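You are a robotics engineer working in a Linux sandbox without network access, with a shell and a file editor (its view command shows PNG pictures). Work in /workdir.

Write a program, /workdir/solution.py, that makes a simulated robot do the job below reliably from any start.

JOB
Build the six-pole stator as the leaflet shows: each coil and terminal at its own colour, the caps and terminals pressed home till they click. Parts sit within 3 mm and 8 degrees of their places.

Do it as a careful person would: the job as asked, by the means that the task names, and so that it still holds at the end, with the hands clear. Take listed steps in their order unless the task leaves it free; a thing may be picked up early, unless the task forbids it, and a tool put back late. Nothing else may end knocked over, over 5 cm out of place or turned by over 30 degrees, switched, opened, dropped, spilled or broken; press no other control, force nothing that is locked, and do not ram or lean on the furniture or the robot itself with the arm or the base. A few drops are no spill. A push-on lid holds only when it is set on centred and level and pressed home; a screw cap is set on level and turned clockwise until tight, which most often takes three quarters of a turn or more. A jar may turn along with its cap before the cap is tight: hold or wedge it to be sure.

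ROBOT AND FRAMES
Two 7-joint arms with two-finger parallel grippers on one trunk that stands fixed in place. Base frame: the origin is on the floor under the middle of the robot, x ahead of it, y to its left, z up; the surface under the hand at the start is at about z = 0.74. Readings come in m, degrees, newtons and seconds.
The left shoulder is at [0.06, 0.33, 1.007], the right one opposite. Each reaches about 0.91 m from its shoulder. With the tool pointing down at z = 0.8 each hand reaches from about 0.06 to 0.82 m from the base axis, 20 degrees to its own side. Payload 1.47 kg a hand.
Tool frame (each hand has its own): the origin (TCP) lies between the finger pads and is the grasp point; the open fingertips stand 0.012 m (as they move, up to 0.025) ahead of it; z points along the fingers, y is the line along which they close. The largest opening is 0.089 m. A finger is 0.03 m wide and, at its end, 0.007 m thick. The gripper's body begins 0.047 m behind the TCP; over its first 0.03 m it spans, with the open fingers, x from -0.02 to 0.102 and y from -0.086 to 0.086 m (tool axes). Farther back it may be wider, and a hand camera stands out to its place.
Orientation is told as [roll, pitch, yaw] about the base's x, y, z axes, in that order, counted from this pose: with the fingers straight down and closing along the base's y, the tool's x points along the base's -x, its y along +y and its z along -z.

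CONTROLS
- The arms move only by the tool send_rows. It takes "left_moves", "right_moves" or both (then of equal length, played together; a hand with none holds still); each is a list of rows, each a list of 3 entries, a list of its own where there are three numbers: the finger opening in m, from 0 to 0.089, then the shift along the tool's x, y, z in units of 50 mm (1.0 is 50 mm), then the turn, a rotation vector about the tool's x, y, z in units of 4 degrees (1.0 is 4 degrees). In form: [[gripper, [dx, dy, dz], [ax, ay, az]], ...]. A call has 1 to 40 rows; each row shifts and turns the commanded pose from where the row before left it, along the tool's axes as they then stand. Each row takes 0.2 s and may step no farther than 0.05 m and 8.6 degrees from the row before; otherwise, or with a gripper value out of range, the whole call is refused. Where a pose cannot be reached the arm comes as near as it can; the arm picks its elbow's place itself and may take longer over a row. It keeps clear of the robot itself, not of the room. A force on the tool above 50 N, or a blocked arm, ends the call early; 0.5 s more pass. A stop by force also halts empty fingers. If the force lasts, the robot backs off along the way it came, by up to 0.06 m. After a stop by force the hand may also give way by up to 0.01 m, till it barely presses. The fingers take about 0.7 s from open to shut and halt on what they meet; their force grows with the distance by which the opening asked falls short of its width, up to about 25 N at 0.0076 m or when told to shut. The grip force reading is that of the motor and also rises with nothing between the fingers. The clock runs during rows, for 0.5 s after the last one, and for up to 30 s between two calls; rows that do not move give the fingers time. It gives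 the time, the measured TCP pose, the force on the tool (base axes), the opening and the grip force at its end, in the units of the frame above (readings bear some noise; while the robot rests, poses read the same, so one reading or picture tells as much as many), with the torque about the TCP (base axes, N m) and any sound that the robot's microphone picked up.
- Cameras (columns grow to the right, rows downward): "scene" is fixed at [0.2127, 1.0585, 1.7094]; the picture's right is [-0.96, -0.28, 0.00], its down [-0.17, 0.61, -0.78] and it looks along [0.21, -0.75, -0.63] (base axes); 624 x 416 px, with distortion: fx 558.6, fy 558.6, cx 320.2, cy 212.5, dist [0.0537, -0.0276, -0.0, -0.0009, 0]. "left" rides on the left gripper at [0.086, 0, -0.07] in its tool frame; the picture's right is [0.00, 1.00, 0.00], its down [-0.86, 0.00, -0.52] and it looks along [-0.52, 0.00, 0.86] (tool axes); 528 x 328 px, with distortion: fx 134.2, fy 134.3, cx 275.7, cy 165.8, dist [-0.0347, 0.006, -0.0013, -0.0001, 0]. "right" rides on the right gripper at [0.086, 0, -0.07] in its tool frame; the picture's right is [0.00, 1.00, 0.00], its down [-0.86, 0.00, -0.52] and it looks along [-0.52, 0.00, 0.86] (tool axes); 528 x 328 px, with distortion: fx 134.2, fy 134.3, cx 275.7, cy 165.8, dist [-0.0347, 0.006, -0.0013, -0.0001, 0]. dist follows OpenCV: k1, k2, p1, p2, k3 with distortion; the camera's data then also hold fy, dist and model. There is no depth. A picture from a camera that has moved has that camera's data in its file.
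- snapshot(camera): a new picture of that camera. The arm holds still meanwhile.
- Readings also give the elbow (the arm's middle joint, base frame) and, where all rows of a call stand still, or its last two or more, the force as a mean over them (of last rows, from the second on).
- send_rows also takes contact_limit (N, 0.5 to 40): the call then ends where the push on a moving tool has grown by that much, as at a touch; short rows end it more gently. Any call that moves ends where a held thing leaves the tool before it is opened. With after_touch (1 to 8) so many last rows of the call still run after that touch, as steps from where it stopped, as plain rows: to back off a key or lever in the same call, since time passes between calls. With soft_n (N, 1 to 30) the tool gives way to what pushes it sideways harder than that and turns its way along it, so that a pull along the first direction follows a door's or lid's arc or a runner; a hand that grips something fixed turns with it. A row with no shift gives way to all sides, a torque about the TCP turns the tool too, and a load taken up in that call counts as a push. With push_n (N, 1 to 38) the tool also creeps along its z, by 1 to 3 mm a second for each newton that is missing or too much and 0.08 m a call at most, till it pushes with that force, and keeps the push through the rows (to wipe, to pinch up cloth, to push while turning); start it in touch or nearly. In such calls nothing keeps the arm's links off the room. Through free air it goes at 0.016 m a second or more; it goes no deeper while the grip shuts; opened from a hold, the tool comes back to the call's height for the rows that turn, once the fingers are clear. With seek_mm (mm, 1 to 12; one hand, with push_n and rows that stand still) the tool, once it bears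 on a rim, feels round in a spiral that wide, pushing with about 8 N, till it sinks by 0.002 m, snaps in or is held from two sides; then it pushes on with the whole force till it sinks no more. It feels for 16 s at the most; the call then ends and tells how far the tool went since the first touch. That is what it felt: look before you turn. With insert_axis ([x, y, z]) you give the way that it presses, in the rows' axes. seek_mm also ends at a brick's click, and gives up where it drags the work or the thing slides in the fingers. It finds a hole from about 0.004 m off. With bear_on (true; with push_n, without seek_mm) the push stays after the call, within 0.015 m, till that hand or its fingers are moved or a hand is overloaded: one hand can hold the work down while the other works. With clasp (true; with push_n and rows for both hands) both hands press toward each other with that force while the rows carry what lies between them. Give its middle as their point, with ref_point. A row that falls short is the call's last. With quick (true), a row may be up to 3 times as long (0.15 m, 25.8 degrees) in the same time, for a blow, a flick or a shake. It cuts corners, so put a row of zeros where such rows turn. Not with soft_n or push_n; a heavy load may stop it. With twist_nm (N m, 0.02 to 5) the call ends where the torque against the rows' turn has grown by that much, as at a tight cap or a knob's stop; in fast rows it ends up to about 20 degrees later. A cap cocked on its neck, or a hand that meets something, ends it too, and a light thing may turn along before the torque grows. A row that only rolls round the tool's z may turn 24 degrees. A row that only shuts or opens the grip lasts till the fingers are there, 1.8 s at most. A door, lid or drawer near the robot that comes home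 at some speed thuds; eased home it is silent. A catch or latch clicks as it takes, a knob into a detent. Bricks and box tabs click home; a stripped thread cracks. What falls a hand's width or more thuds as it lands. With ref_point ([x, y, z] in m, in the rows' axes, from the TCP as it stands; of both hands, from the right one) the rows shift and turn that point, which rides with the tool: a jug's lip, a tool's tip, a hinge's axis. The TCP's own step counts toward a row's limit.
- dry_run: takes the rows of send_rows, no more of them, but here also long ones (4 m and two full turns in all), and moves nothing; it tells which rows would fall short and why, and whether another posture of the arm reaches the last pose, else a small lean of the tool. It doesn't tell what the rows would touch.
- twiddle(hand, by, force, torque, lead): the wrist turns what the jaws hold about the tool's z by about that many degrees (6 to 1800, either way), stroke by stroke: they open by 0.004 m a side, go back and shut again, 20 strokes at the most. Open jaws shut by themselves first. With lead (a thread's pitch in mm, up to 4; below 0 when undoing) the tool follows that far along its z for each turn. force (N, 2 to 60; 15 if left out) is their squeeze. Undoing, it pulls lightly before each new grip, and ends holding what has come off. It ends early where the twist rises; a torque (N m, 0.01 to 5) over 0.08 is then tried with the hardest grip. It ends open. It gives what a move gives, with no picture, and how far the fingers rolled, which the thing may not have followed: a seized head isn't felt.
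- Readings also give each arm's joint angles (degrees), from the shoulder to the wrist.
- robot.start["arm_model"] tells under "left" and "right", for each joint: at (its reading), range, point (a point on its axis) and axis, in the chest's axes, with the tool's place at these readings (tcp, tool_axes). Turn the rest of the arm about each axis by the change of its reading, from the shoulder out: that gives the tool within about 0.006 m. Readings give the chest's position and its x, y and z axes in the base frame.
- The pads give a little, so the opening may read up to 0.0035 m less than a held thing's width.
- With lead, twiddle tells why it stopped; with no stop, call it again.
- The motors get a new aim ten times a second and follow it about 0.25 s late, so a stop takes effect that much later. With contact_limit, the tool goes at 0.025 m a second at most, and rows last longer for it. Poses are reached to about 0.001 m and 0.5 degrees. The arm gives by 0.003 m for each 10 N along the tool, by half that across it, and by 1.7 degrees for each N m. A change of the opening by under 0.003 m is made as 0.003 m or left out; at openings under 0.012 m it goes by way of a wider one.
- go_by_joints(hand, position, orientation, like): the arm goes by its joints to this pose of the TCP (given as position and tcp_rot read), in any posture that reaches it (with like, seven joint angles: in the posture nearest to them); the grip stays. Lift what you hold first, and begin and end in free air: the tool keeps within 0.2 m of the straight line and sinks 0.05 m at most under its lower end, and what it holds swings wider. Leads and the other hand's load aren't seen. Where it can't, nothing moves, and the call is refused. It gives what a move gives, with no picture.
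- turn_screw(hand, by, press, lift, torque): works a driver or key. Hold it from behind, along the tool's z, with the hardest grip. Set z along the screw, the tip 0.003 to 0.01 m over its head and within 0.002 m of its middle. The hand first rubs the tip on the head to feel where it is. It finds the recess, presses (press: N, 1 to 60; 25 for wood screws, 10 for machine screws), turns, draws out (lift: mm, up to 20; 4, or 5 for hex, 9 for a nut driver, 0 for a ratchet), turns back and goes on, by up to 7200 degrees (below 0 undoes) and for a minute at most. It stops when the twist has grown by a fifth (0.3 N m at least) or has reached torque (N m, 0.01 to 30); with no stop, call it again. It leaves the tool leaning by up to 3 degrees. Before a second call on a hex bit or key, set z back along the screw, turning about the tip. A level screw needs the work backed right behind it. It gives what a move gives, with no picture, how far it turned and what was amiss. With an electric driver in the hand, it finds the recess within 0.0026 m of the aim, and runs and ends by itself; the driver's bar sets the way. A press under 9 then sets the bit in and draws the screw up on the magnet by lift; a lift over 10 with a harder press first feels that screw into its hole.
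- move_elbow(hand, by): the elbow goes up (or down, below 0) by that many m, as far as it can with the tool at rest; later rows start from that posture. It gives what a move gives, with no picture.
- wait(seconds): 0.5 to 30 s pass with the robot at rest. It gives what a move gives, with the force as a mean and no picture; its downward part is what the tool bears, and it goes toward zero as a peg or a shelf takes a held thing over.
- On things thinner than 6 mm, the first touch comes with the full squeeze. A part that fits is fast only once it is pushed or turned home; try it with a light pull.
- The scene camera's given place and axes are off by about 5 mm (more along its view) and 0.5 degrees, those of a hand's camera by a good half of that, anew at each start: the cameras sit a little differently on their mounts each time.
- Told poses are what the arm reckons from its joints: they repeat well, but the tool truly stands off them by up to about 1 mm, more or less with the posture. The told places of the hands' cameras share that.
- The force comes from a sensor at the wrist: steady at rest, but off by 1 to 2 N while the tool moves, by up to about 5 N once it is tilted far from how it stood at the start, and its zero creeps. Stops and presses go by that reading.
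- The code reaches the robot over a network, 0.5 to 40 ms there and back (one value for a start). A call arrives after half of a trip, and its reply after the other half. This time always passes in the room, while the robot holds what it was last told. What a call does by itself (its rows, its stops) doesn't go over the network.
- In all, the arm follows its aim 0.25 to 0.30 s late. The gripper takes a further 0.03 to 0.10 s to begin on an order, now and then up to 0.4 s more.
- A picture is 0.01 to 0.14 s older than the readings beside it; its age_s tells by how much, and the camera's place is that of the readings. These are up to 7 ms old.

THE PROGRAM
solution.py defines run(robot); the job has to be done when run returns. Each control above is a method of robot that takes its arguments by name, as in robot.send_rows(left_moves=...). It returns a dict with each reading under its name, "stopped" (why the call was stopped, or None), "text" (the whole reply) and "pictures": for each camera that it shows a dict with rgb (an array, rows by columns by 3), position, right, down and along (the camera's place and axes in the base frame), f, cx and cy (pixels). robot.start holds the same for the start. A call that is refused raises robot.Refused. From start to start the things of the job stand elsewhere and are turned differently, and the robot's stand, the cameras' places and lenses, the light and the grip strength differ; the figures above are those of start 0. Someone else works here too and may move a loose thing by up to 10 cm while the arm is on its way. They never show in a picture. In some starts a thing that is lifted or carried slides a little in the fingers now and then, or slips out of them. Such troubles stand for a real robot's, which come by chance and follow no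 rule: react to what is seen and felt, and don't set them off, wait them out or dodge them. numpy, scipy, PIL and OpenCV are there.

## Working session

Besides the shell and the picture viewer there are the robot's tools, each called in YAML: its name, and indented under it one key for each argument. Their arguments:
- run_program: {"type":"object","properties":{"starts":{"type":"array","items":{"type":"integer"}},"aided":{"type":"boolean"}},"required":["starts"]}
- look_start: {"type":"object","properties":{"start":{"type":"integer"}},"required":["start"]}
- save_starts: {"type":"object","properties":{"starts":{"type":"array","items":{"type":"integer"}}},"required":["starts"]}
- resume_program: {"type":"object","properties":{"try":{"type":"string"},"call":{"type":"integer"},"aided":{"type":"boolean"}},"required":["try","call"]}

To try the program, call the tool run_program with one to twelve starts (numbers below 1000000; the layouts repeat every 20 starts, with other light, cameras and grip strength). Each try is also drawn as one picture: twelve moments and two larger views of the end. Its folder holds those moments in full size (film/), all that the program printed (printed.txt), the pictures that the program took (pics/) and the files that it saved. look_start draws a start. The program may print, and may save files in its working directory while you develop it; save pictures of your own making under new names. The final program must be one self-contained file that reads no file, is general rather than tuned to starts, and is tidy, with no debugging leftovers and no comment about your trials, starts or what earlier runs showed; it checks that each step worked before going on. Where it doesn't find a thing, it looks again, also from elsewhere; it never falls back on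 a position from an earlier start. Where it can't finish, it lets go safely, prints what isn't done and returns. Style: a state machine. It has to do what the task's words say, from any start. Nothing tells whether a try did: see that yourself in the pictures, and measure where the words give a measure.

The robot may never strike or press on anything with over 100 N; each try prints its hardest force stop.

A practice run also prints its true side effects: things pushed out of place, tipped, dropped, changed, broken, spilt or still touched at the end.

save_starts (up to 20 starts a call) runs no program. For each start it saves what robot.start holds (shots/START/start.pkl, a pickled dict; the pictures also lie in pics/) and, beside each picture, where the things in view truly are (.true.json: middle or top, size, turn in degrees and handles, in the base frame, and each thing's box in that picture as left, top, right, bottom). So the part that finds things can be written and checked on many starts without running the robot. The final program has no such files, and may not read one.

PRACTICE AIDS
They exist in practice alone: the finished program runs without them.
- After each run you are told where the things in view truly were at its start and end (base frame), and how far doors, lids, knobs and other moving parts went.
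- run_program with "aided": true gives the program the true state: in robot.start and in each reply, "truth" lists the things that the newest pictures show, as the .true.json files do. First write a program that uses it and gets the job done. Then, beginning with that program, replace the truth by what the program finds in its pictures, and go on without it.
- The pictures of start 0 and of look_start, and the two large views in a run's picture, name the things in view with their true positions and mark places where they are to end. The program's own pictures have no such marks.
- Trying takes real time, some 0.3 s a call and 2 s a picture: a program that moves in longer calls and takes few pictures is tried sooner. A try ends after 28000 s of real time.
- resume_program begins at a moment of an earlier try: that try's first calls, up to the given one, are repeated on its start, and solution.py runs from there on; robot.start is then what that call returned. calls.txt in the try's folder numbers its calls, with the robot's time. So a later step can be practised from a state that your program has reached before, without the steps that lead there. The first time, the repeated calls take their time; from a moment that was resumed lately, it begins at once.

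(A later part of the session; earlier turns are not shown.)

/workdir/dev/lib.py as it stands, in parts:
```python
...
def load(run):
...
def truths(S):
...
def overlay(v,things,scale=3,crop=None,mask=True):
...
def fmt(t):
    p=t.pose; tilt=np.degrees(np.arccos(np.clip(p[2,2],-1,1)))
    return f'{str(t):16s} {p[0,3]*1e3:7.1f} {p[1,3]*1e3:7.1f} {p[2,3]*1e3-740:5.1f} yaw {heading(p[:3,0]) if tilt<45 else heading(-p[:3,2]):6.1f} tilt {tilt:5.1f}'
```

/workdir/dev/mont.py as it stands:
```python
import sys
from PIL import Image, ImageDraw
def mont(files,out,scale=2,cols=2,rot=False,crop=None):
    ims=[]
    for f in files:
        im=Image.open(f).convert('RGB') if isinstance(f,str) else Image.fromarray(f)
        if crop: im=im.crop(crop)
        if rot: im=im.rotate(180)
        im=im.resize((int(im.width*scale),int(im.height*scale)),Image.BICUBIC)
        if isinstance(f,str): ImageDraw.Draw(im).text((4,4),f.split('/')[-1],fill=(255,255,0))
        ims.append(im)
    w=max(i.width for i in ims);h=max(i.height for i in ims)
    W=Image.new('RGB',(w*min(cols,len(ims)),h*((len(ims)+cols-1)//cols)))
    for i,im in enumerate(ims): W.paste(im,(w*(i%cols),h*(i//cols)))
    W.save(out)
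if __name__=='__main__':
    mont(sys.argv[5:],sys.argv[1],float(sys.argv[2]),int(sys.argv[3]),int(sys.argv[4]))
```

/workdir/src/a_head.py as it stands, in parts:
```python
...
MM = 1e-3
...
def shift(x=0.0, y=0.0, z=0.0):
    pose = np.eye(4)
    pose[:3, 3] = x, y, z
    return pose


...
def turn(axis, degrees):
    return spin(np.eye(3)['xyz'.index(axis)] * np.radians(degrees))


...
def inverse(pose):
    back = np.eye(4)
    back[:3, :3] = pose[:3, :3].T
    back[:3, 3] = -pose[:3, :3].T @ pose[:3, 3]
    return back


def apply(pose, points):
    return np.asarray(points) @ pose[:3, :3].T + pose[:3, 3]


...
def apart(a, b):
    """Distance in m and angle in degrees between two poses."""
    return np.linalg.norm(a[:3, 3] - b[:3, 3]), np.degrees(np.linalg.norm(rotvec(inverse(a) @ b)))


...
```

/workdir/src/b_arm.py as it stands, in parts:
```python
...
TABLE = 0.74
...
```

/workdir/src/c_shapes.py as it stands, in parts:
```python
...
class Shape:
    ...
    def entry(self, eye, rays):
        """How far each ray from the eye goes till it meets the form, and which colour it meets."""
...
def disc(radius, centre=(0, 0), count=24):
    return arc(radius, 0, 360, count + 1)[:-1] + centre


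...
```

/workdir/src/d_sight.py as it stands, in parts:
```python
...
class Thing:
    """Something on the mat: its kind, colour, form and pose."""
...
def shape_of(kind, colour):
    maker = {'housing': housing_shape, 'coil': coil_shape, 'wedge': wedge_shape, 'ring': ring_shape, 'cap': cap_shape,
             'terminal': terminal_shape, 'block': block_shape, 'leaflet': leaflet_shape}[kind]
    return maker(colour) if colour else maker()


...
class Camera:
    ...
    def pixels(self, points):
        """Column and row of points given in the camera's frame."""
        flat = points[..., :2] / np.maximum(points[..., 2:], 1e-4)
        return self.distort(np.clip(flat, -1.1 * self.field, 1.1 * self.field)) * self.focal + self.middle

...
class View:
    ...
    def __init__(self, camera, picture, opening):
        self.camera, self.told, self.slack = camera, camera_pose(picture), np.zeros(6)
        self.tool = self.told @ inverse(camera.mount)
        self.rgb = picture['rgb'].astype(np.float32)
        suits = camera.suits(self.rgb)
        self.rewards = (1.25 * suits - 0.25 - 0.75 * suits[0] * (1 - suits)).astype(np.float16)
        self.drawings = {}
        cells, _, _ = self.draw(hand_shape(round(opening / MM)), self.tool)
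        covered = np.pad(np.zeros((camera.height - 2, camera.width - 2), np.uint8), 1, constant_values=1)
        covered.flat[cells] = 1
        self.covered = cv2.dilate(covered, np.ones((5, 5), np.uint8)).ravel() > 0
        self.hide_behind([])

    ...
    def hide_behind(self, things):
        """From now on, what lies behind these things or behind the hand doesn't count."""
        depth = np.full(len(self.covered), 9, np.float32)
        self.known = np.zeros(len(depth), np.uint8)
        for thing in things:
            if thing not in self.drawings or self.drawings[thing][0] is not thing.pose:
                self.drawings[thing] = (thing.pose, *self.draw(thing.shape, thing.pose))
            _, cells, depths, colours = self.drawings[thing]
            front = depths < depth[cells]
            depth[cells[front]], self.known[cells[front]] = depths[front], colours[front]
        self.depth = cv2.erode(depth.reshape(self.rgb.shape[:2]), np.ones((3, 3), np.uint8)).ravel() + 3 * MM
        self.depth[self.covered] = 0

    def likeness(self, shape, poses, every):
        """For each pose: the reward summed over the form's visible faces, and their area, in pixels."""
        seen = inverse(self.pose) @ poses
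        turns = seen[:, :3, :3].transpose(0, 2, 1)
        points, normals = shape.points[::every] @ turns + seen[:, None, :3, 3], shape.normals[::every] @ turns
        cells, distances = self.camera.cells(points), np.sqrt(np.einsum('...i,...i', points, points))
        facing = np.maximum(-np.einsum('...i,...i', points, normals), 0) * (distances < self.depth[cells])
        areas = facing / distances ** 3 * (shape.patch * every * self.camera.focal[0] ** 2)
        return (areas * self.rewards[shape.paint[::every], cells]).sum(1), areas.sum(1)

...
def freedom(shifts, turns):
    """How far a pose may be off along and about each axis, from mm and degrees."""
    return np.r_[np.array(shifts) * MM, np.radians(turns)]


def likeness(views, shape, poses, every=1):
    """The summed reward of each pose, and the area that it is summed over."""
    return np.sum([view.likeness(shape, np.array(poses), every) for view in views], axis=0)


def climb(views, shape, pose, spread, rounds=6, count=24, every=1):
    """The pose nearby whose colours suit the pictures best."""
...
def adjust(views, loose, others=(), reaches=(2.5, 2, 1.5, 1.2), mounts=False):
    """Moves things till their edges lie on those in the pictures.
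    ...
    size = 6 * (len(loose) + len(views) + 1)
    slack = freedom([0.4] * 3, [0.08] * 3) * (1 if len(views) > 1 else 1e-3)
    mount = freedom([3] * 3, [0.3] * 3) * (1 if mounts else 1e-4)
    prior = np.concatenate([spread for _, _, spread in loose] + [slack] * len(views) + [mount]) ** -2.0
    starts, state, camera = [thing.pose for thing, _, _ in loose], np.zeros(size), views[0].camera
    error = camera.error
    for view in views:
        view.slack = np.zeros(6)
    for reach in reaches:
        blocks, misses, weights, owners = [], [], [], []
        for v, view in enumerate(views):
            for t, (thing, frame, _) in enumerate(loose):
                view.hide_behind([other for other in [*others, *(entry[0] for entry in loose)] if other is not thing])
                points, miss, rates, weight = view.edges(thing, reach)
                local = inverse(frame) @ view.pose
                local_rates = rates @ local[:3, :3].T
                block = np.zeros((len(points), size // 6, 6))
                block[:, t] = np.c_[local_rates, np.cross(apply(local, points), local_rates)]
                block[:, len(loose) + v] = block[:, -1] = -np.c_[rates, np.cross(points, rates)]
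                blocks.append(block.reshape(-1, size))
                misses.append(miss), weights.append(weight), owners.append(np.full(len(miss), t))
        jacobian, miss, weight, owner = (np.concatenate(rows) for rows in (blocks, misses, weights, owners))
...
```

View /tmp/a.png

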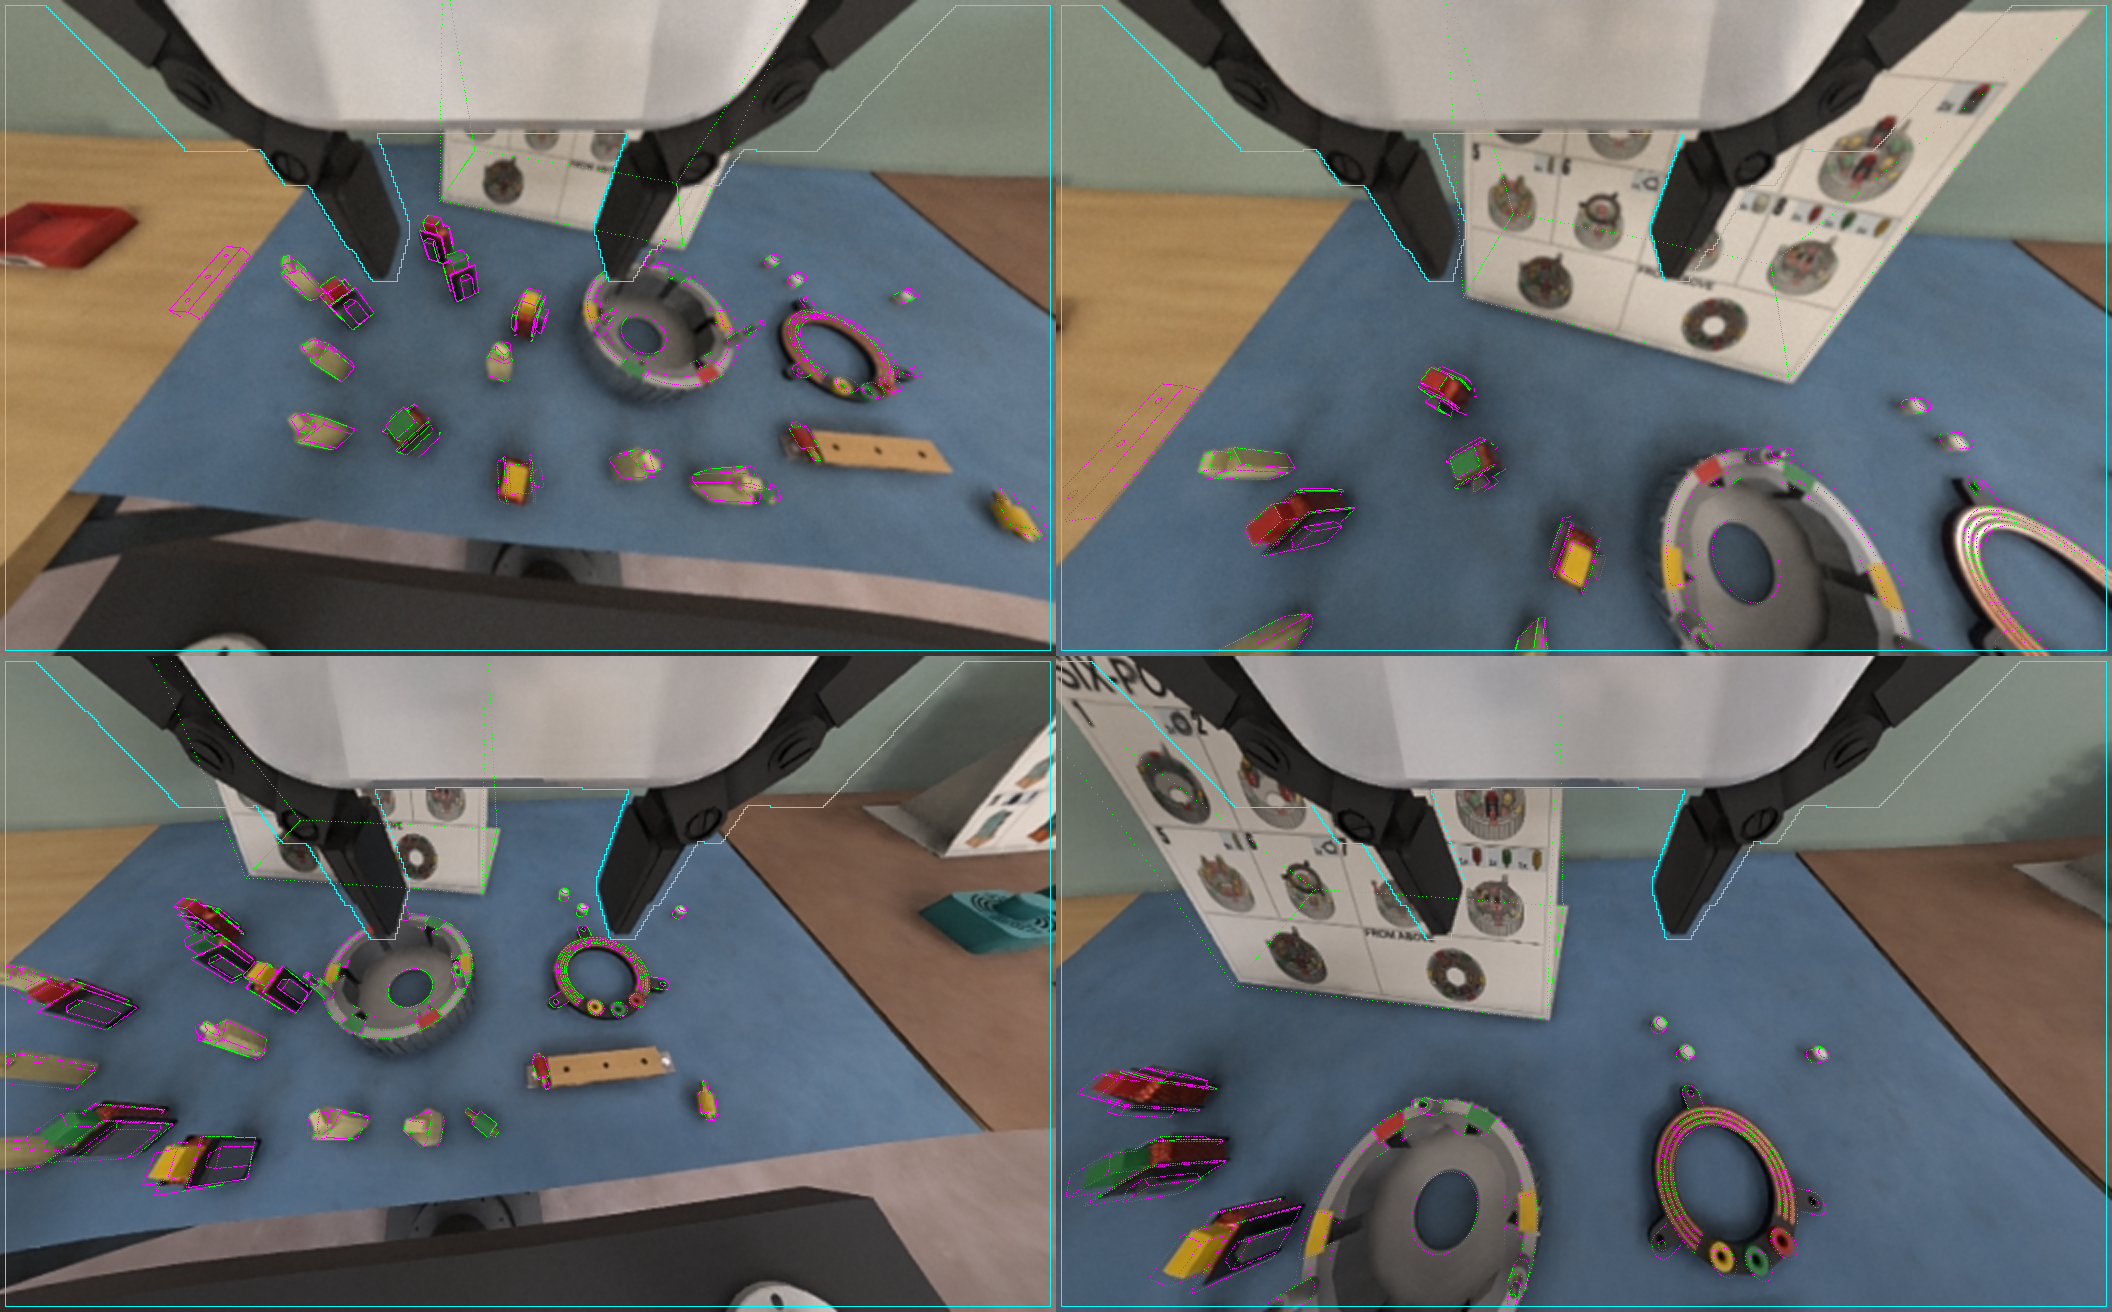

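```bash
cd /workdir; cat > src/e_find.py <<'E'


# ------------------------------------------------------------------ finding things

BENCH = ((0.16, -0.72), (0.98, 0.72))
ROUND = ('cap', 'terminal')
FIXTURES = ('housing', 'leaflet', 'block')
UPRIGHT, LYING, IN_BLOCK = np.eye(4), turn('y', 90), shift(z=5.6 * MM)

# For each kind: a point on it (mm) with the colour that shows there (its own, if none is given),
# the ways it usually rests, and the ways it may rest after a fall.
Looks = namedtuple('Looks', 'key colour usual fallen')
LOOKS = {
    'housing': Looks((0, 75, 51), 'yellow', [UPRIGHT], []),
    'leaflet': Looks((20, 0, 38), 'white', [UPRIGHT], []),
    'ring': Looks((-52.9, 0, 13), 'green', [UPRIGHT], []),
    'block': Looks((0, 20, 17), 'wood', [UPRIGHT], []),
    'coil': Looks((0, 0, 62), '', [UPRIGHT], [LYING @ turn('z', roll) for roll in (0, 42, 90, 180, 270, 318)]),
    'wedge': Looks((0, 0, 35), 'cream', [UPRIGHT], [LYING @ turn('z', roll) for roll in (0, 120, 240)]),
    'terminal': Looks((0, 0, 22), '', [LYING, IN_BLOCK], []),
    'cap': Looks((0, 0, 8), 'white', [UPRIGHT], [LYING, turn('y', 180)]),
}


def resting(shape, attitude):
    return shift(z=TABLE + max(0, -apply(attitude, shape.corners)[:, 2].min())) @ attitude


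def votes_for(views, colour, height, area):
    """A grid of points at one height, and how well the pictures agree on a colour at each."""
    grid = np.stack(np.meshgrid(*(np.arange(low, high, 4 * MM) for low, high in zip(*area)), [height]), -1)[:, :, 0]
    total, weight = np.zeros(grid.shape[:2]), np.full(grid.shape[:2], 3.0)
    for view in views:
        points = apply(inverse(view.pose), grid)
        cells, distances = view.camera.cells(points), np.linalg.norm(points, axis=-1)
        share = (distances < view.depth[cells]) / distances ** 2
        total += share * view.rewards[list(COLOURS).index(colour), cells]
        weight += share
    return grid, ndimage.gaussian_filter(total / weight, 0.8)


def find_mat(views):
    """The lowest and highest x and y of the mat."""
    for view in views:
        view.hide_behind([])
    grid, votes = votes_for(views, 'mat', TABLE, BENCH)
    return np.percentile(grid[ndimage.binary_opening(votes > 0.15, iterations=3)][:, :2], (0, 100), axis=0)


def spots_of(views, colour, height, area, count):
    grid, votes = votes_for(views, colour, height, area)
    peaks = (votes == ndimage.maximum_filter(votes, 7)) & (votes > 0.05)
    return grid[peaks][np.argsort(-votes[peaks])[:count]]


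def quality(views, thing):
    """How well the pictures bear the thing out: up to 1, and about -1 where they show the bare mat there.

    Each of its colours counts, small patches too. Also tells over how many pixels it shows.
    """
    shape = thing.shape
    rewards, areas = np.sum([view.rewards_of(shape, thing.pose[None], 1) for view in views], axis=0)[:, 0]
    rewards, areas = np.bincount(shape.paint, rewards), np.bincount(shape.paint, areas)
    return np.sqrt(areas) @ (rewards / (areas + 8)) / (np.sqrt(areas).sum() + 1e-9), areas.sum()


def settle(views, thing, poses, spread):
    """Tries the thing in the poses, and moves it to the best place near the two best of them."""
    shape = thing.shape
    every = max(1, len(shape.points) // 300)
    rewards, areas = likeness(views, shape, poses, every)
    order = np.argsort(-rewards)
    thing.pose = poses[order[0]]
    if (rewards / (areas + 15)).max() > -0.35:
        other = next((i for i in order if apart(poses[i], thing.pose)[1] > 50), None)
        poses = [climb(views, shape, poses[i], spread, every=every) for i in (order[0], other) if i is not None]
        thing.pose = poses[likeness(views, shape, poses)[0].argmax()]


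def overlap(one, other):
    if np.linalg.norm(one.centre - other.centre) > one.shape.radius + other.shape.radius:
        return False
    return any((b.shape.gap(apply(inverse(b.pose) @ a.pose, a.shape.points[::5])) < -1.5 * MM).mean() > 0.06
               for a, b in ((one, other), (other, one)))


def find(views, wanted, known, area, fallen=False):
    """Looks for the wanted things, given as (kind, colour), among the known ones. Gives those found."""
    wanted, found = list(wanted), []
    for kind, looks in LOOKS.items():
        guesses = []
        for colour in sorted({colour for name, colour in wanted if name == kind}):
            for view in views:
                view.hide_behind([*known, *found])
            shape = shape_of(kind, colour)
            spread = freedom([max(4, 80 * shape.radius)] * 2 + [0], [0, 0, 12])
            for attitude in looks.usual + (looks.fallen if fallen else []):
                rest = resting(shape, attitude)
                key = apply(rest, np.array(looks.key) * MM)
                angles = [0] if kind in ROUND and abs(rest[2, 2]) > 0.5 else range(0, 360, 15)
                for spot in spots_of(views, looks.colour or colour, key[2], area, 6 + 2 * wanted.count((kind, colour))):
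                    guess = Thing(kind, colour, None)
                    settle(views, guess, [shift(*spot) @ turn('z', a) @ shift(*-key) @ rest for a in angles], spread)
                    guesses.append((quality(views, guess)[0], guess))
        for merit, guess in sorted(guesses, key=lambda entry: -entry[0]):
            DEBUG.append((merit, guess))
            if merit > 0.15 and (kind, guess.colour) in wanted and not any(overlap(guess, t) for t in [*known, *found]):
                wanted.remove((kind, guess.colour))
                found.append(guess)
                guess.merit = merit
    return found
DEBUG = []


def refine(views, thing, others, spread):
    """Fits a resting thing's edges to the pictures, either way round. Tells what share of them was found."""
    if thing.kind == 'leaflet':
        return 1.0
    for view in views:
        view.hide_behind(others)
    turns = {'coil': (0, 180), 'wedge': (0, 60, 120, 180, 240, 300), 'terminal': (0, 180)}.get(thing.kind, (0,))
    centre, start, results = thing.centre, thing.pose, []
    if thing.kind == 'terminal':
        centre = apply(start, (0, 0, 22 * MM))
    for angle in turns if (start[2, 2] > 0.9) != (thing.kind == 'terminal') else (0,):
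        pose = shift(*centre) @ turn('z', angle) @ shift(*-centre) @ start
        thing.pose = climb(views, thing.shape, pose, np.minimum(spread, freedom([4, 4, 2], [5, 5, 12])),
                           every=max(1, len(thing.shape.points) // 600))
        share = adjust(views, [(thing, shift(*centre), spread)], others)[0]
        results.append((share + quality(views, thing)[0], share, thing.pose))
    thing.results = [(round(float(r[0]), 2), round(float(r[1]), 2)) for r in results]
    _, share, thing.pose = max(results, key=lambda result: result[0])
    return share


ON_TABLE = freedom([5, 5, 0.01], [0.01, 0.01, 20])
E
python3 - <<'E'
s=open('/workdir/src/d_sight.py').read()
s=s.replace('''    def likeness(self, shape, poses, every):
        """For each pose: the reward summed over the form's visible faces, and their area, in pixels."""''','''    def rewards_of(self, shape, poses, every):
        """For each pose and each patch of the form's surface: its reward and its visible area, in pixels."""''')
s=s.replace("return (areas * self.rewards[shape.paint[::every], cells]).sum(1), areas.sum(1)","return areas * self.rewards[shape.paint[::every], cells], areas")
s=s.replace("return np.sum([view.likeness(shape, np.array(poses), every) for view in views], axis=0)","return sum(np.sum(view.rewards_of(shape, np.array(poses), every), axis=2) for view in views)")
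s=s.replace('''    for reach in reaches:
        blocks,''','''    for reach in reaches:
        blocks,''').replace('''                view.hide_behind([other for other in [*others, *(entry[0] for entry in loose)] if other is not thing])
''','''                view.hide_behind([other for other in [*others, *(entry[0] for entry in loose)] if other is not thing])
''')
s=s.replace('''        depth = np.full(len(self.covered), 9, np.float32)
''','''        poses = [thing.pose for thing in things]
        if self.screens is not None and len(poses) == len(self.screens) and all(a is b for a, b in zip(poses, self.screens)):
            return
        self.screens, depth = poses, np.full(len(self.covered), 9, np.float32)
''').replace("        self.drawings = {}\n","        self.drawings, self.screens = {}, None\n")
open('/workdir/src/d_sight.py','w').write(s)
E
cat > /tmp/t4.py <<'E'
exec(open('/workdir/dev/lib.py').read())
C3=('red','green','yellow')
ALL=[(k,'') for k in('ring','block')]+[('coil',c) for c in C3*2]+[('wedge','')]*6+[('terminal',c) for c in C3]+[('cap','')]*3
for run in sys.argv[1:]:
    S,cams=load(run); t=time.time(); DEBUG.clear()
    V=[view(S,cams,i) for i in range(len(S))]; t1=time.time()
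    area=find_mat(V[:1]+V[8:9]); print(area.ravel(),find_mat(V).ravel())
    K=find(V[:1]+V[8:9],[('housing',''),('leaflet','')],[],area); print([fmt(k) for k in K],[round(float(m),2) for m,g in DEBUG]); H=K[0]
    for h,r in (('left',V[:8]),('right',V[8:])):
        sh=adjust(r,[(H,H.pose,freedom([10,10,.01],[.01,.01,5]))],[],(6,5,4,3,2,1.5,1.2),True); print(h,sh,fmt(H),cams[h].error[:3]*1e3,np.degrees(cams[h].error[3:]))
    DEBUG.clear(); V=[view(S,cams,i) for i in range(len(S))]
    F=K+find(V,ALL,K,find_mat(V)); print(run,len(F),round(t1-t,1),round(time.time()-t1,1)); T=truths(S)
    for f in F[2:]:
        near=sorted(V,key=lambda v:-v.rewards_of(f.shape,f.pose[None],5)[1].sum())[:5]
        refine(near,f,[o for o in F if o is not f],ON_TABLE if f.kind!='terminal' else freedom([5,5,2],[5,5,20]))
        m=min([t for t in T if t.kind==f.kind],key=lambda t:np.linalg.norm(t.centre-f.centre),default=None)
        print(fmt(f),f'q {f.merit:.2f}','' if m is None else f'err {np.linalg.norm(m.centre-f.centre)*1e3:.1f} {apart(m.pose,f.pose)[1]:.0f}',f.results)
    print(time.time()-t1,'rejected',[(round(float(m),2),str(g)) for m,g in DEBUG if g not in F and m>-0.05 and not any(overlap(g,f) for f in F)])
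mont([overlay(V[i],F,2) for i in (0,1,8,9)],'/tmp/a.png',1,2)
E
python3 /tmp/t4.py 013_start27 013_start42
```

```text
[ 0.2  -0.61  0.89  0.56] [ 0.2  -0.62  0.89  0.55]
['housing            419.6   -30.0   0.0 yaw -179.0 tilt   0.0', 'leaflet            624.3    81.7   0.0 yaw  -14.5 tilt   0.0'] [0.74, 0.73, 0.35, 0.16, -0.03, -0.53, 0.8, 0.52, 0.13, 0.03, -0.03, -0.21, -0.23, -0.4]
left [np.float64(0.5876993166287016)] housing            418.9   -30.1  -0.0 yaw  179.9 tilt   0.0 [-2.01  1.39 -2.79] [-0.14 -0.17  0.08]
right [np.float64(0.63082974339764)] housing            421.2   -30.5  -0.0 yaw -180.0 tilt   0.0 [ 0.26  1.26 -3.89] [ 0.04 -0.09  0.18]
013_start27 22 0.7 12.4
ring               418.2  -276.9  -0.0 yaw    3.9 tilt   0.0 q 0.71 err 8.8 0 [(1.69, 0.94)]
block              301.2  -245.8   0.0 yaw  179.9 tilt   0.0 q 0.68  [(1.63, 0.84)]
red coil           420.0   342.1   0.0 yaw   52.5 tilt   0.0 q 0.70 err 1.1 1 [(1.12, 0.45), (1.23, 0.57)]
red coil           538.6   252.1   0.0 yaw  162.1 tilt   0.0 q 0.61 err 0.5 1 [(1.12, 0.55), (1.04, 0.47)]
yellow coil        248.8   120.8   0.0 yaw   80.6 tilt   0.0 q 0.56 err 0.3 1 [(1.06, 0.51), (1.17, 0.65)]
green coil         474.8   205.5  -0.0 yaw -149.5 tilt   0.0 q 0.55 err 0.6 0 [(1.2, 0.6), (0.99, 0.46)]
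yellow coil        420.4   115.5  -0.0 yaw -107.5 tilt   0.0 q 0.54 err 0.9 0 [(1.19, 0.6), (1.0, 0.48)]
green coil         280.6   219.5   0.0 yaw   52.5 tilt   0.0 q 0.47 err 0.6 1 [(1.22, 0.68), (1.06, 0.53)]
wedge              258.3   -63.6   0.0 yaw  -97.2 tilt   0.0 q 0.87 err 0.7 0 [(1.59, 0.72), (1.35, 0.47), (1.14, 0.36), (1.17, 0.34), (1.2, 0.41), (1.07, 0.29)]
wedge              273.8   310.0   0.0 yaw -124.0 tilt   0.0 q 0.86 err 0.6 1 [(1.47, 0.58), (1.23, 0.42), (1.22, 0.42), (1.28, 0.44), (1.29, 0.45), (1.2, 0.4)]
wedge              453.4   415.1  -0.0 yaw -159.8 tilt   0.0 q 0.86 err 1.6 1 [(1.54, 0.64), (1.54, 0.64), (1.2, 0.38), (1.22, 0.4), (1.17, 0.37), (1.14, 0.37)]
wedge              269.1    13.9   0.0 yaw -146.6 tilt   0.0 q 0.84 err 0.5 0 [(1.62, 0.76), (1.24, 0.43), (1.22, 0.41), (1.17, 0.38), (1.3, 0.43), (1.34, 0.5)]
wedge              357.5   141.8  -0.0 yaw   56.1 tilt   0.0 q 0.81 err 0.2 1 [(1.56, 0.7), (1.56, 0.7), (1.15, 0.38), (1.14, 0.37), (1.17, 0.41), (1.17, 0.37)]
wedge              345.9   332.9   0.0 yaw  139.3 tilt   0.0 q 0.81 err 0.3 1 [(1.51, 0.64), (1.51, 0.63), (1.19, 0.38), (1.17, 0.37), (1.28, 0.43), (1.24, 0.41)]
yellow terminal    276.3  -349.9   8.4 yaw  -16.8 tilt  94.2 q 0.71  [(1.39, 0.7), (1.18, 0.61)]
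green terminal     271.0   -96.8   8.4 yaw   54.4 tilt  93.7 q 0.60  [(1.31, 0.64), (1.05, 0.47)]
red terminal       285.4  -179.0  16.5 yaw -179.5 tilt 101.5 q 0.48  [(1.09, 0.53), (1.01, 0.53)]
cap                517.2  -428.7   0.0 yaw  -17.5 tilt   0.0 q 0.77 err 2.7 94 [(1.44, 0.7)]
cap                569.3  -258.9   0.1 yaw   18.1 tilt   0.0 q 0.74 err 1.6 51 [(1.49, 0.73)]
cap                533.6  -279.5   0.1 yaw   15.9 tilt   0.0 q 0.74 err 1.7 79 [(1.51, 0.76)]
17.266673803329468 rejected [(0.67, 'block'), (0.59, 'block'), (0.59, 'block'), (0.58, 'block'), (0.58, 'block'), (0.47, 'wedge'), (0.47, 'wedge'), (0.45, 'wedge'), (0.43, 'wedge'), (0.41, 'wedge'), (0.4, 'wedge'), (0.39, 'wedge'), (0.38, 'wedge'), (0.38, 'wedge'), (0.37, 'wedge'), (0.37, 'wedge'), (0.29, 'wedge'), (0.07, 'yellow terminal'), (0.64, 'cap'), (0.6, 'cap'), (0.6, 'cap'), (0.58, 'cap'), (0.58, 'cap')]
[ 0.25 -0.61  0.94  0.56] [ 0.25 -0.62  0.94  0.56]
['housing            474.4   -29.9   0.0 yaw    0.1 tilt   0.0', 'leaflet            686.2     6.0   0.0 yaw   -7.3 tilt   0.0'] [0.71, 0.71, 0.51, 0.09, -0.31, -0.51, 0.84, 0.46, 0.34, 0.31, -0.16, -0.2, -0.22, -0.29]
left [np.float64(0.8819072260210682)] housing            471.1   -30.4   0.0 yaw    0.1 tilt   0.0 [-0.02  0.78  3.26] [-0.14 -0.19 -0.04]
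right [np.float64(0.8438520130576714)] housing            469.9   -29.9  -0.0 yaw   -0.5 tilt   0.0 [-1.3  -3.79 -6.9 ] [-0.31 -0.03  0.1 ]
013_start42 22 0.7 13.1
ring               471.4  -226.1   0.0 yaw   14.7 tilt   0.0 q 0.70 err 11.1 0 [(1.57, 0.85)]
block              349.4  -245.2  -0.0 yaw  179.5 tilt   0.0 q 0.76  [(1.72, 0.93)]
red coil           430.0   297.9  -0.0 yaw  -96.6 tilt   0.0 q 0.63 err 0.9 0 [(1.5, 0.83), (1.26, 0.69)]
green coil         389.0   120.0   0.0 yaw  178.1 tilt   0.0 q 0.58 err 0.5 0 [(1.25, 0.63), (1.3, 0.72)]
red coil           368.2   399.6   0.0 yaw    4.5 tilt   0.0 q 0.58 err 0.7 1 [(1.39, 0.77), (1.18, 0.6)]
yellow coil        317.4    53.8   0.0 yaw  -13.0 tilt   0.0 q 0.55 err 0.4 0 [(1.46, 0.88), (1.16, 0.72)]
yellow coil        427.7   191.8   0.0 yaw  156.8 tilt   0.0 q 0.53 err 0.5 0 [(1.22, 0.65), (1.36, 0.82)]
green coil         343.5   201.0  -0.0 yaw   88.2 tilt   0.0 q 0.47 err 1.6 0 [(1.12, 0.63), (1.22, 0.75)]
wedge              573.8   186.6  -0.0 yaw  -87.4 tilt   0.0 q 0.91 err 0.8 1 [(1.65, 0.72), (1.18, 0.33), (1.36, 0.47), (1.18, 0.34), (1.27, 0.39), (1.65, 0.71)]
wedge              494.8   237.8  -0.0 yaw   75.7 tilt   0.0 q 0.89 err 0.9 0 [(1.74, 0.83), (1.74, 0.83), (1.37, 0.49), (1.39, 0.51), (1.44, 0.55), (1.45, 0.55)]
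wedge              556.4   125.6   0.0 yaw  143.2 tilt   0.0 q 0.88 err 1.2 0 [(1.35, 0.46), (1.73, 0.81), (1.74, 0.82), (1.11, 0.34), (1.19, 0.39), (1.27, 0.41)]
wedge              311.1   307.4   0.0 yaw  -39.4 tilt   0.0 q 0.85 err 0.3 1 [(1.65, 0.78), (1.34, 0.49), (1.38, 0.52), (1.38, 0.52), (1.43, 0.59), (1.41, 0.56)]
wedge              323.5    -5.9  -0.0 yaw  132.5 tilt   0.0 q 0.83 err 0.8 0 [(1.69, 0.83), (1.28, 0.47), (1.26, 0.47), (1.08, 0.34), (1.16, 0.4), (1.13, 0.39)]
wedge              608.0  -196.6   0.0 yaw  -48.0 tilt   0.0 q 0.80 err 1.1 6 [(1.38, 0.54), (1.09, 0.37), (1.31, 0.47), (1.25, 0.43), (1.35, 0.5), (1.18, 0.39)]
yellow terminal    290.1  -320.2   7.7 yaw  -85.0 tilt  89.2 q 0.67  [(1.38, 0.69), (1.09, 0.53)]
red terminal       344.9   -54.4   7.0 yaw  103.6 tilt  91.3 q 0.66  [(1.5, 0.79), (1.13, 0.6)]
green terminal     279.2  -101.5   6.8 yaw -148.4 tilt  88.7 q 0.58  [(1.26, 0.62), (1.02, 0.53)]
cap                570.2  -371.6   0.0 yaw   -1.7 tilt   0.0 q 0.83 err 2.8 71 [(1.69, 0.78)]
cap                630.9  -253.4   0.1 yaw   -4.7 tilt   0.0 q 0.83 err 2.6 176 [(1.62, 0.78)]
cap                425.8  -349.2   0.1 yaw   22.3 tilt   0.0 q 0.80 err 2.2 167 [(1.7, 0.79)]
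18.168762922286987 rejected [(0.73, 'block'), (0.71, 'block'), (0.6, 'block'), (0.6, 'block'), (0.6, 'block'), (0.6, 'block'), (0.43, 'wedge'), (0.42, 'wedge'), (0.4, 'wedge'), (0.4, 'wedge'), (0.39, 'wedge'), (0.34, 'wedge'), (0.34, 'wedge'), (0.33, 'wedge'), (0.32, 'wedge'), (0.29, 'wedge'), (0.27, 'wedge'), (0.06, 'yellow terminal'), (0.63, 'cap')]
```

```bash
cd /workdir; python3 - <<'E'
s=open('src/e_find.py').read()
s=s.replace('''def settle(''','''def merit_of(views, thing):
    """Its quality, less where the pictures suit it just as well all around, as on a bare table of its colour."""
    step = 0.6 * thing.shape.radius + 0.015
    rewards, areas = likeness(views, thing.shape, [shift(*way) @ thing.pose for way in disc(step, count=8)], 5)
    return quality(views, thing)[0] - max(0, np.percentile(rewards / (areas + 15), 65) + 0.15) * (thing.shape.radius < 0.1)


def settle(''').replace("guesses.append((quality(views, guess)[0], guess))","guesses.append((merit_of(views, guess), guess))")
s=s.replace("""    turns = {'coil': (0, 180), 'wedge': (0, 60, 120, 180, 240, 300), 'terminal': (0, 180)}.get(thing.kind, (0,))
""","""    turns = {'housing': (0, 180), 'coil': (0, 180), 'wedge': range(0, 360, 60), 'terminal': (0, 180)}.get(thing.kind, (0,))
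""")
s=s.replace('''    if thing.kind == 'terminal':
        centre = apply(start, (0, 0, 22 * MM))
''','''    if thing.kind in ('housing', 'terminal'):
        centre = apply(start, (0, 0, 22 * MM))
''')
open('src/e_find.py','w').write(s)
s=open('/tmp/t4.py').read()
s=s.replace("    DEBUG.clear(); V=[view","        refine(r,H,[],ON_TABLE); print(H.results,fmt(H))\n    DEBUG.clear(); V=[view").replace("        print(fmt(f),f'q","        if f.kind not in('coil','wedge'): print(fmt(f),f'q")
open('/tmp/t4.py','w').write(s)
E
python3 /tmp/t4.py 013_start27 013_start20 013_start31 | cut -c1-260
```

```text
[ 0.2  -0.61  0.89  0.56] [ 0.2  -0.62  0.89  0.55]
['housing            419.6   -30.0   0.0 yaw -179.0 tilt   0.0', 'leaflet            624.3    81.7   0.0 yaw  -14.5 tilt   0.0'] [0.56, 0.56, -0.23, -0.53, -0.55, -0.62, 0.8, 0.52, 0.13, 0.03, -0.03, -0.21, -0.23, -0.4]
left [np.float64(0.5876993166287016)] housing            418.9   -30.1  -0.0 yaw  179.9 tilt   0.0 [-2.01  1.39 -2.79] [-0.14 -0.17  0.08]
[(1.36, 0.59), (1.58, 0.79)] housing            418.8   -30.2   0.0 yaw   -0.1 tilt   0.0
right [np.float64(0.8558927574008565)] housing            421.2   -30.5   0.0 yaw    0.0 tilt   0.0 [ 0.23  1.31 -3.87] [ 0.05 -0.08  0.18]
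[(1.71, 0.85), (1.47, 0.63)] housing            421.2   -30.5   0.0 yaw    0.0 tilt   0.0
013_start27 22 0.7 14.6
ring               418.6  -275.8  -0.0 yaw    3.9 tilt   0.0 q 0.71 err 8.4 0 [(1.54, 0.8)]
block              301.2  -245.8   0.0 yaw  179.9 tilt   0.0 q 0.69  [(1.63, 0.83)]
yellow terminal    275.9  -350.0   7.5 yaw  -17.0 tilt  92.6 q 0.70  [(1.45, 0.73), (1.21, 0.63)]
green terminal     271.6   -97.0   8.0 yaw   53.7 tilt  93.6 q 0.61  [(1.29, 0.62), (1.16, 0.58)]
red terminal       286.3  -180.0  16.6 yaw -176.5 tilt 102.0 q 0.51  [(1.21, 0.58), (1.04, 0.52)]
cap                517.2  -428.7   0.1 yaw  -31.8 tilt   0.0 q 0.78 err 2.8 109 [(1.45, 0.72)]
cap                533.5  -279.5   0.0 yaw    1.6 tilt   0.0 q 0.74 err 1.6 65 [(1.48, 0.72)]
cap                569.2  -258.9   0.1 yaw   28.1 tilt   0.0 q 0.74 err 1.5 61 [(1.5, 0.74)]
19.603015661239624 rejected [(0.68, 'block'), (0.47, 'block'), (0.07, 'yellow terminal'), (0.6, 'cap'), (0.5, 'cap'), (0.09, 'cap'), (0.01, 'cap'), (-0.02, 'cap')]
[ 0.35 -0.61  0.98  0.55] [ 0.35 -0.62  0.98  0.55]
['housing            561.3   -30.4   0.0 yaw -179.0 tilt   0.0', 'leaflet            779.2   -28.7   0.0 yaw   -0.7 tilt   0.0'] [0.49, 0.35, -0.0, -0.5, -0.59, -0.6, 0.77, 0.74, 0.62, 0.44, 0.21, 0.19, -0.4, -0.4]
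left [np.float64(0.49568221070811747)] housing            568.3   -30.2  -0.0 yaw  179.8 tilt   0.0 [-2.58  0.48 -3.34] [-0.38  0.34  0.32]
[(1.48, 0.64), (1.72, 0.86)] housing            569.0   -29.9   0.0 yaw   -0.2 tilt   0.0
right [np.float64(0.859009360374415)] housing            569.7   -30.4   0.0 yaw    0.0 tilt   0.0 [ 1.08 -0.95 -3.5 ] [-0.48 -0.02  0.13]
[(1.72, 0.86), (1.48, 0.64)] housing            569.7   -30.4   0.0 yaw    0.0 tilt   0.0
013_start20 22 0.7 12.6
ring               652.8  -270.2  -0.0 yaw  163.1 tilt   0.0 q 0.73 err 8.1 0 [(1.4, 0.65)]
block              449.6  -245.3   0.0 yaw  179.9 tilt   0.0 q 0.80  [(1.72, 0.88)]
yellow terminal    518.9  -320.6   6.9 yaw   27.2 tilt  90.1 q 0.74  [(1.53, 0.75), (1.2, 0.6)]
green terminal     400.1  -102.7   7.1 yaw   38.8 tilt  91.8 q 0.68  [(1.41, 0.71), (1.18, 0.58)]
red terminal       527.4  -160.6   7.2 yaw   55.9 tilt  91.1 q 0.64  [(1.42, 0.74), (1.11, 0.59)]
cap                567.5  -481.9   0.1 yaw   10.3 tilt   0.0 q 0.91 err 0.5 173 [(1.63, 0.72)]
cap                635.2  -467.3   0.0 yaw    2.0 tilt   0.0 q 0.87 err 1.0 6 [(1.56, 0.69)]
cap                728.2  -458.5   0.0 yaw  -39.9 tilt   0.0 q 0.80 err 1.9 81 [(1.49, 0.71)]
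17.416176080703735 rejected [(0.8, 'block'), (0.62, 'block'), (0.22, 'red coil'), (0.72, 'cap'), (0.59, 'cap'), (0.36, 'cap'), (-0.05, 'cap')]
[ 0.35 -0.52  0.98  0.66] [ 0.35 -0.52  0.98  0.66]
['leaflet            798.4    43.9   0.0 yaw   11.6 tilt   0.0'] [0.13, -0.19, -0.52, -0.56, -0.57, -0.57, -0.59, -0.69, 0.64, 0.58, -0.04, -0.05, -0.19, -0.27, -0.27, -0.41]Traceback (most recent call last):
  File "/tmp/t4.py", line 10, in <module>
    sh=adjust(r,[(H,H.pose,freedom([10,10,.01],[.01,.01,5]))],[],(6,5,4,3,2,1.5,1.2),True); print(h,sh,fmt(H),cams[h].error[:3]*1e3,np.degrees(cams[h].error[3:]))
  File "/workdir/src/d_sight.py", line 219, in adjust
    points, miss, rates, weight = view.edges(thing, reach)
                                  ~~~~~~~~~~^^^^^^^^^^^^^^
  File "/workdir/src/d_sight.py", line 153, in edges
    shown = thing.shape.edges_seen_from(inverse(seen)[:3, 3])
  File "/workdir/src/c_shapes.py", line 95, in edges_seen_from
    sight = self.edge_points - eye
            ^^^^^^^^^^^^^^^^
AttributeError: 'Shape' object has no attribute 'edge_points'
```

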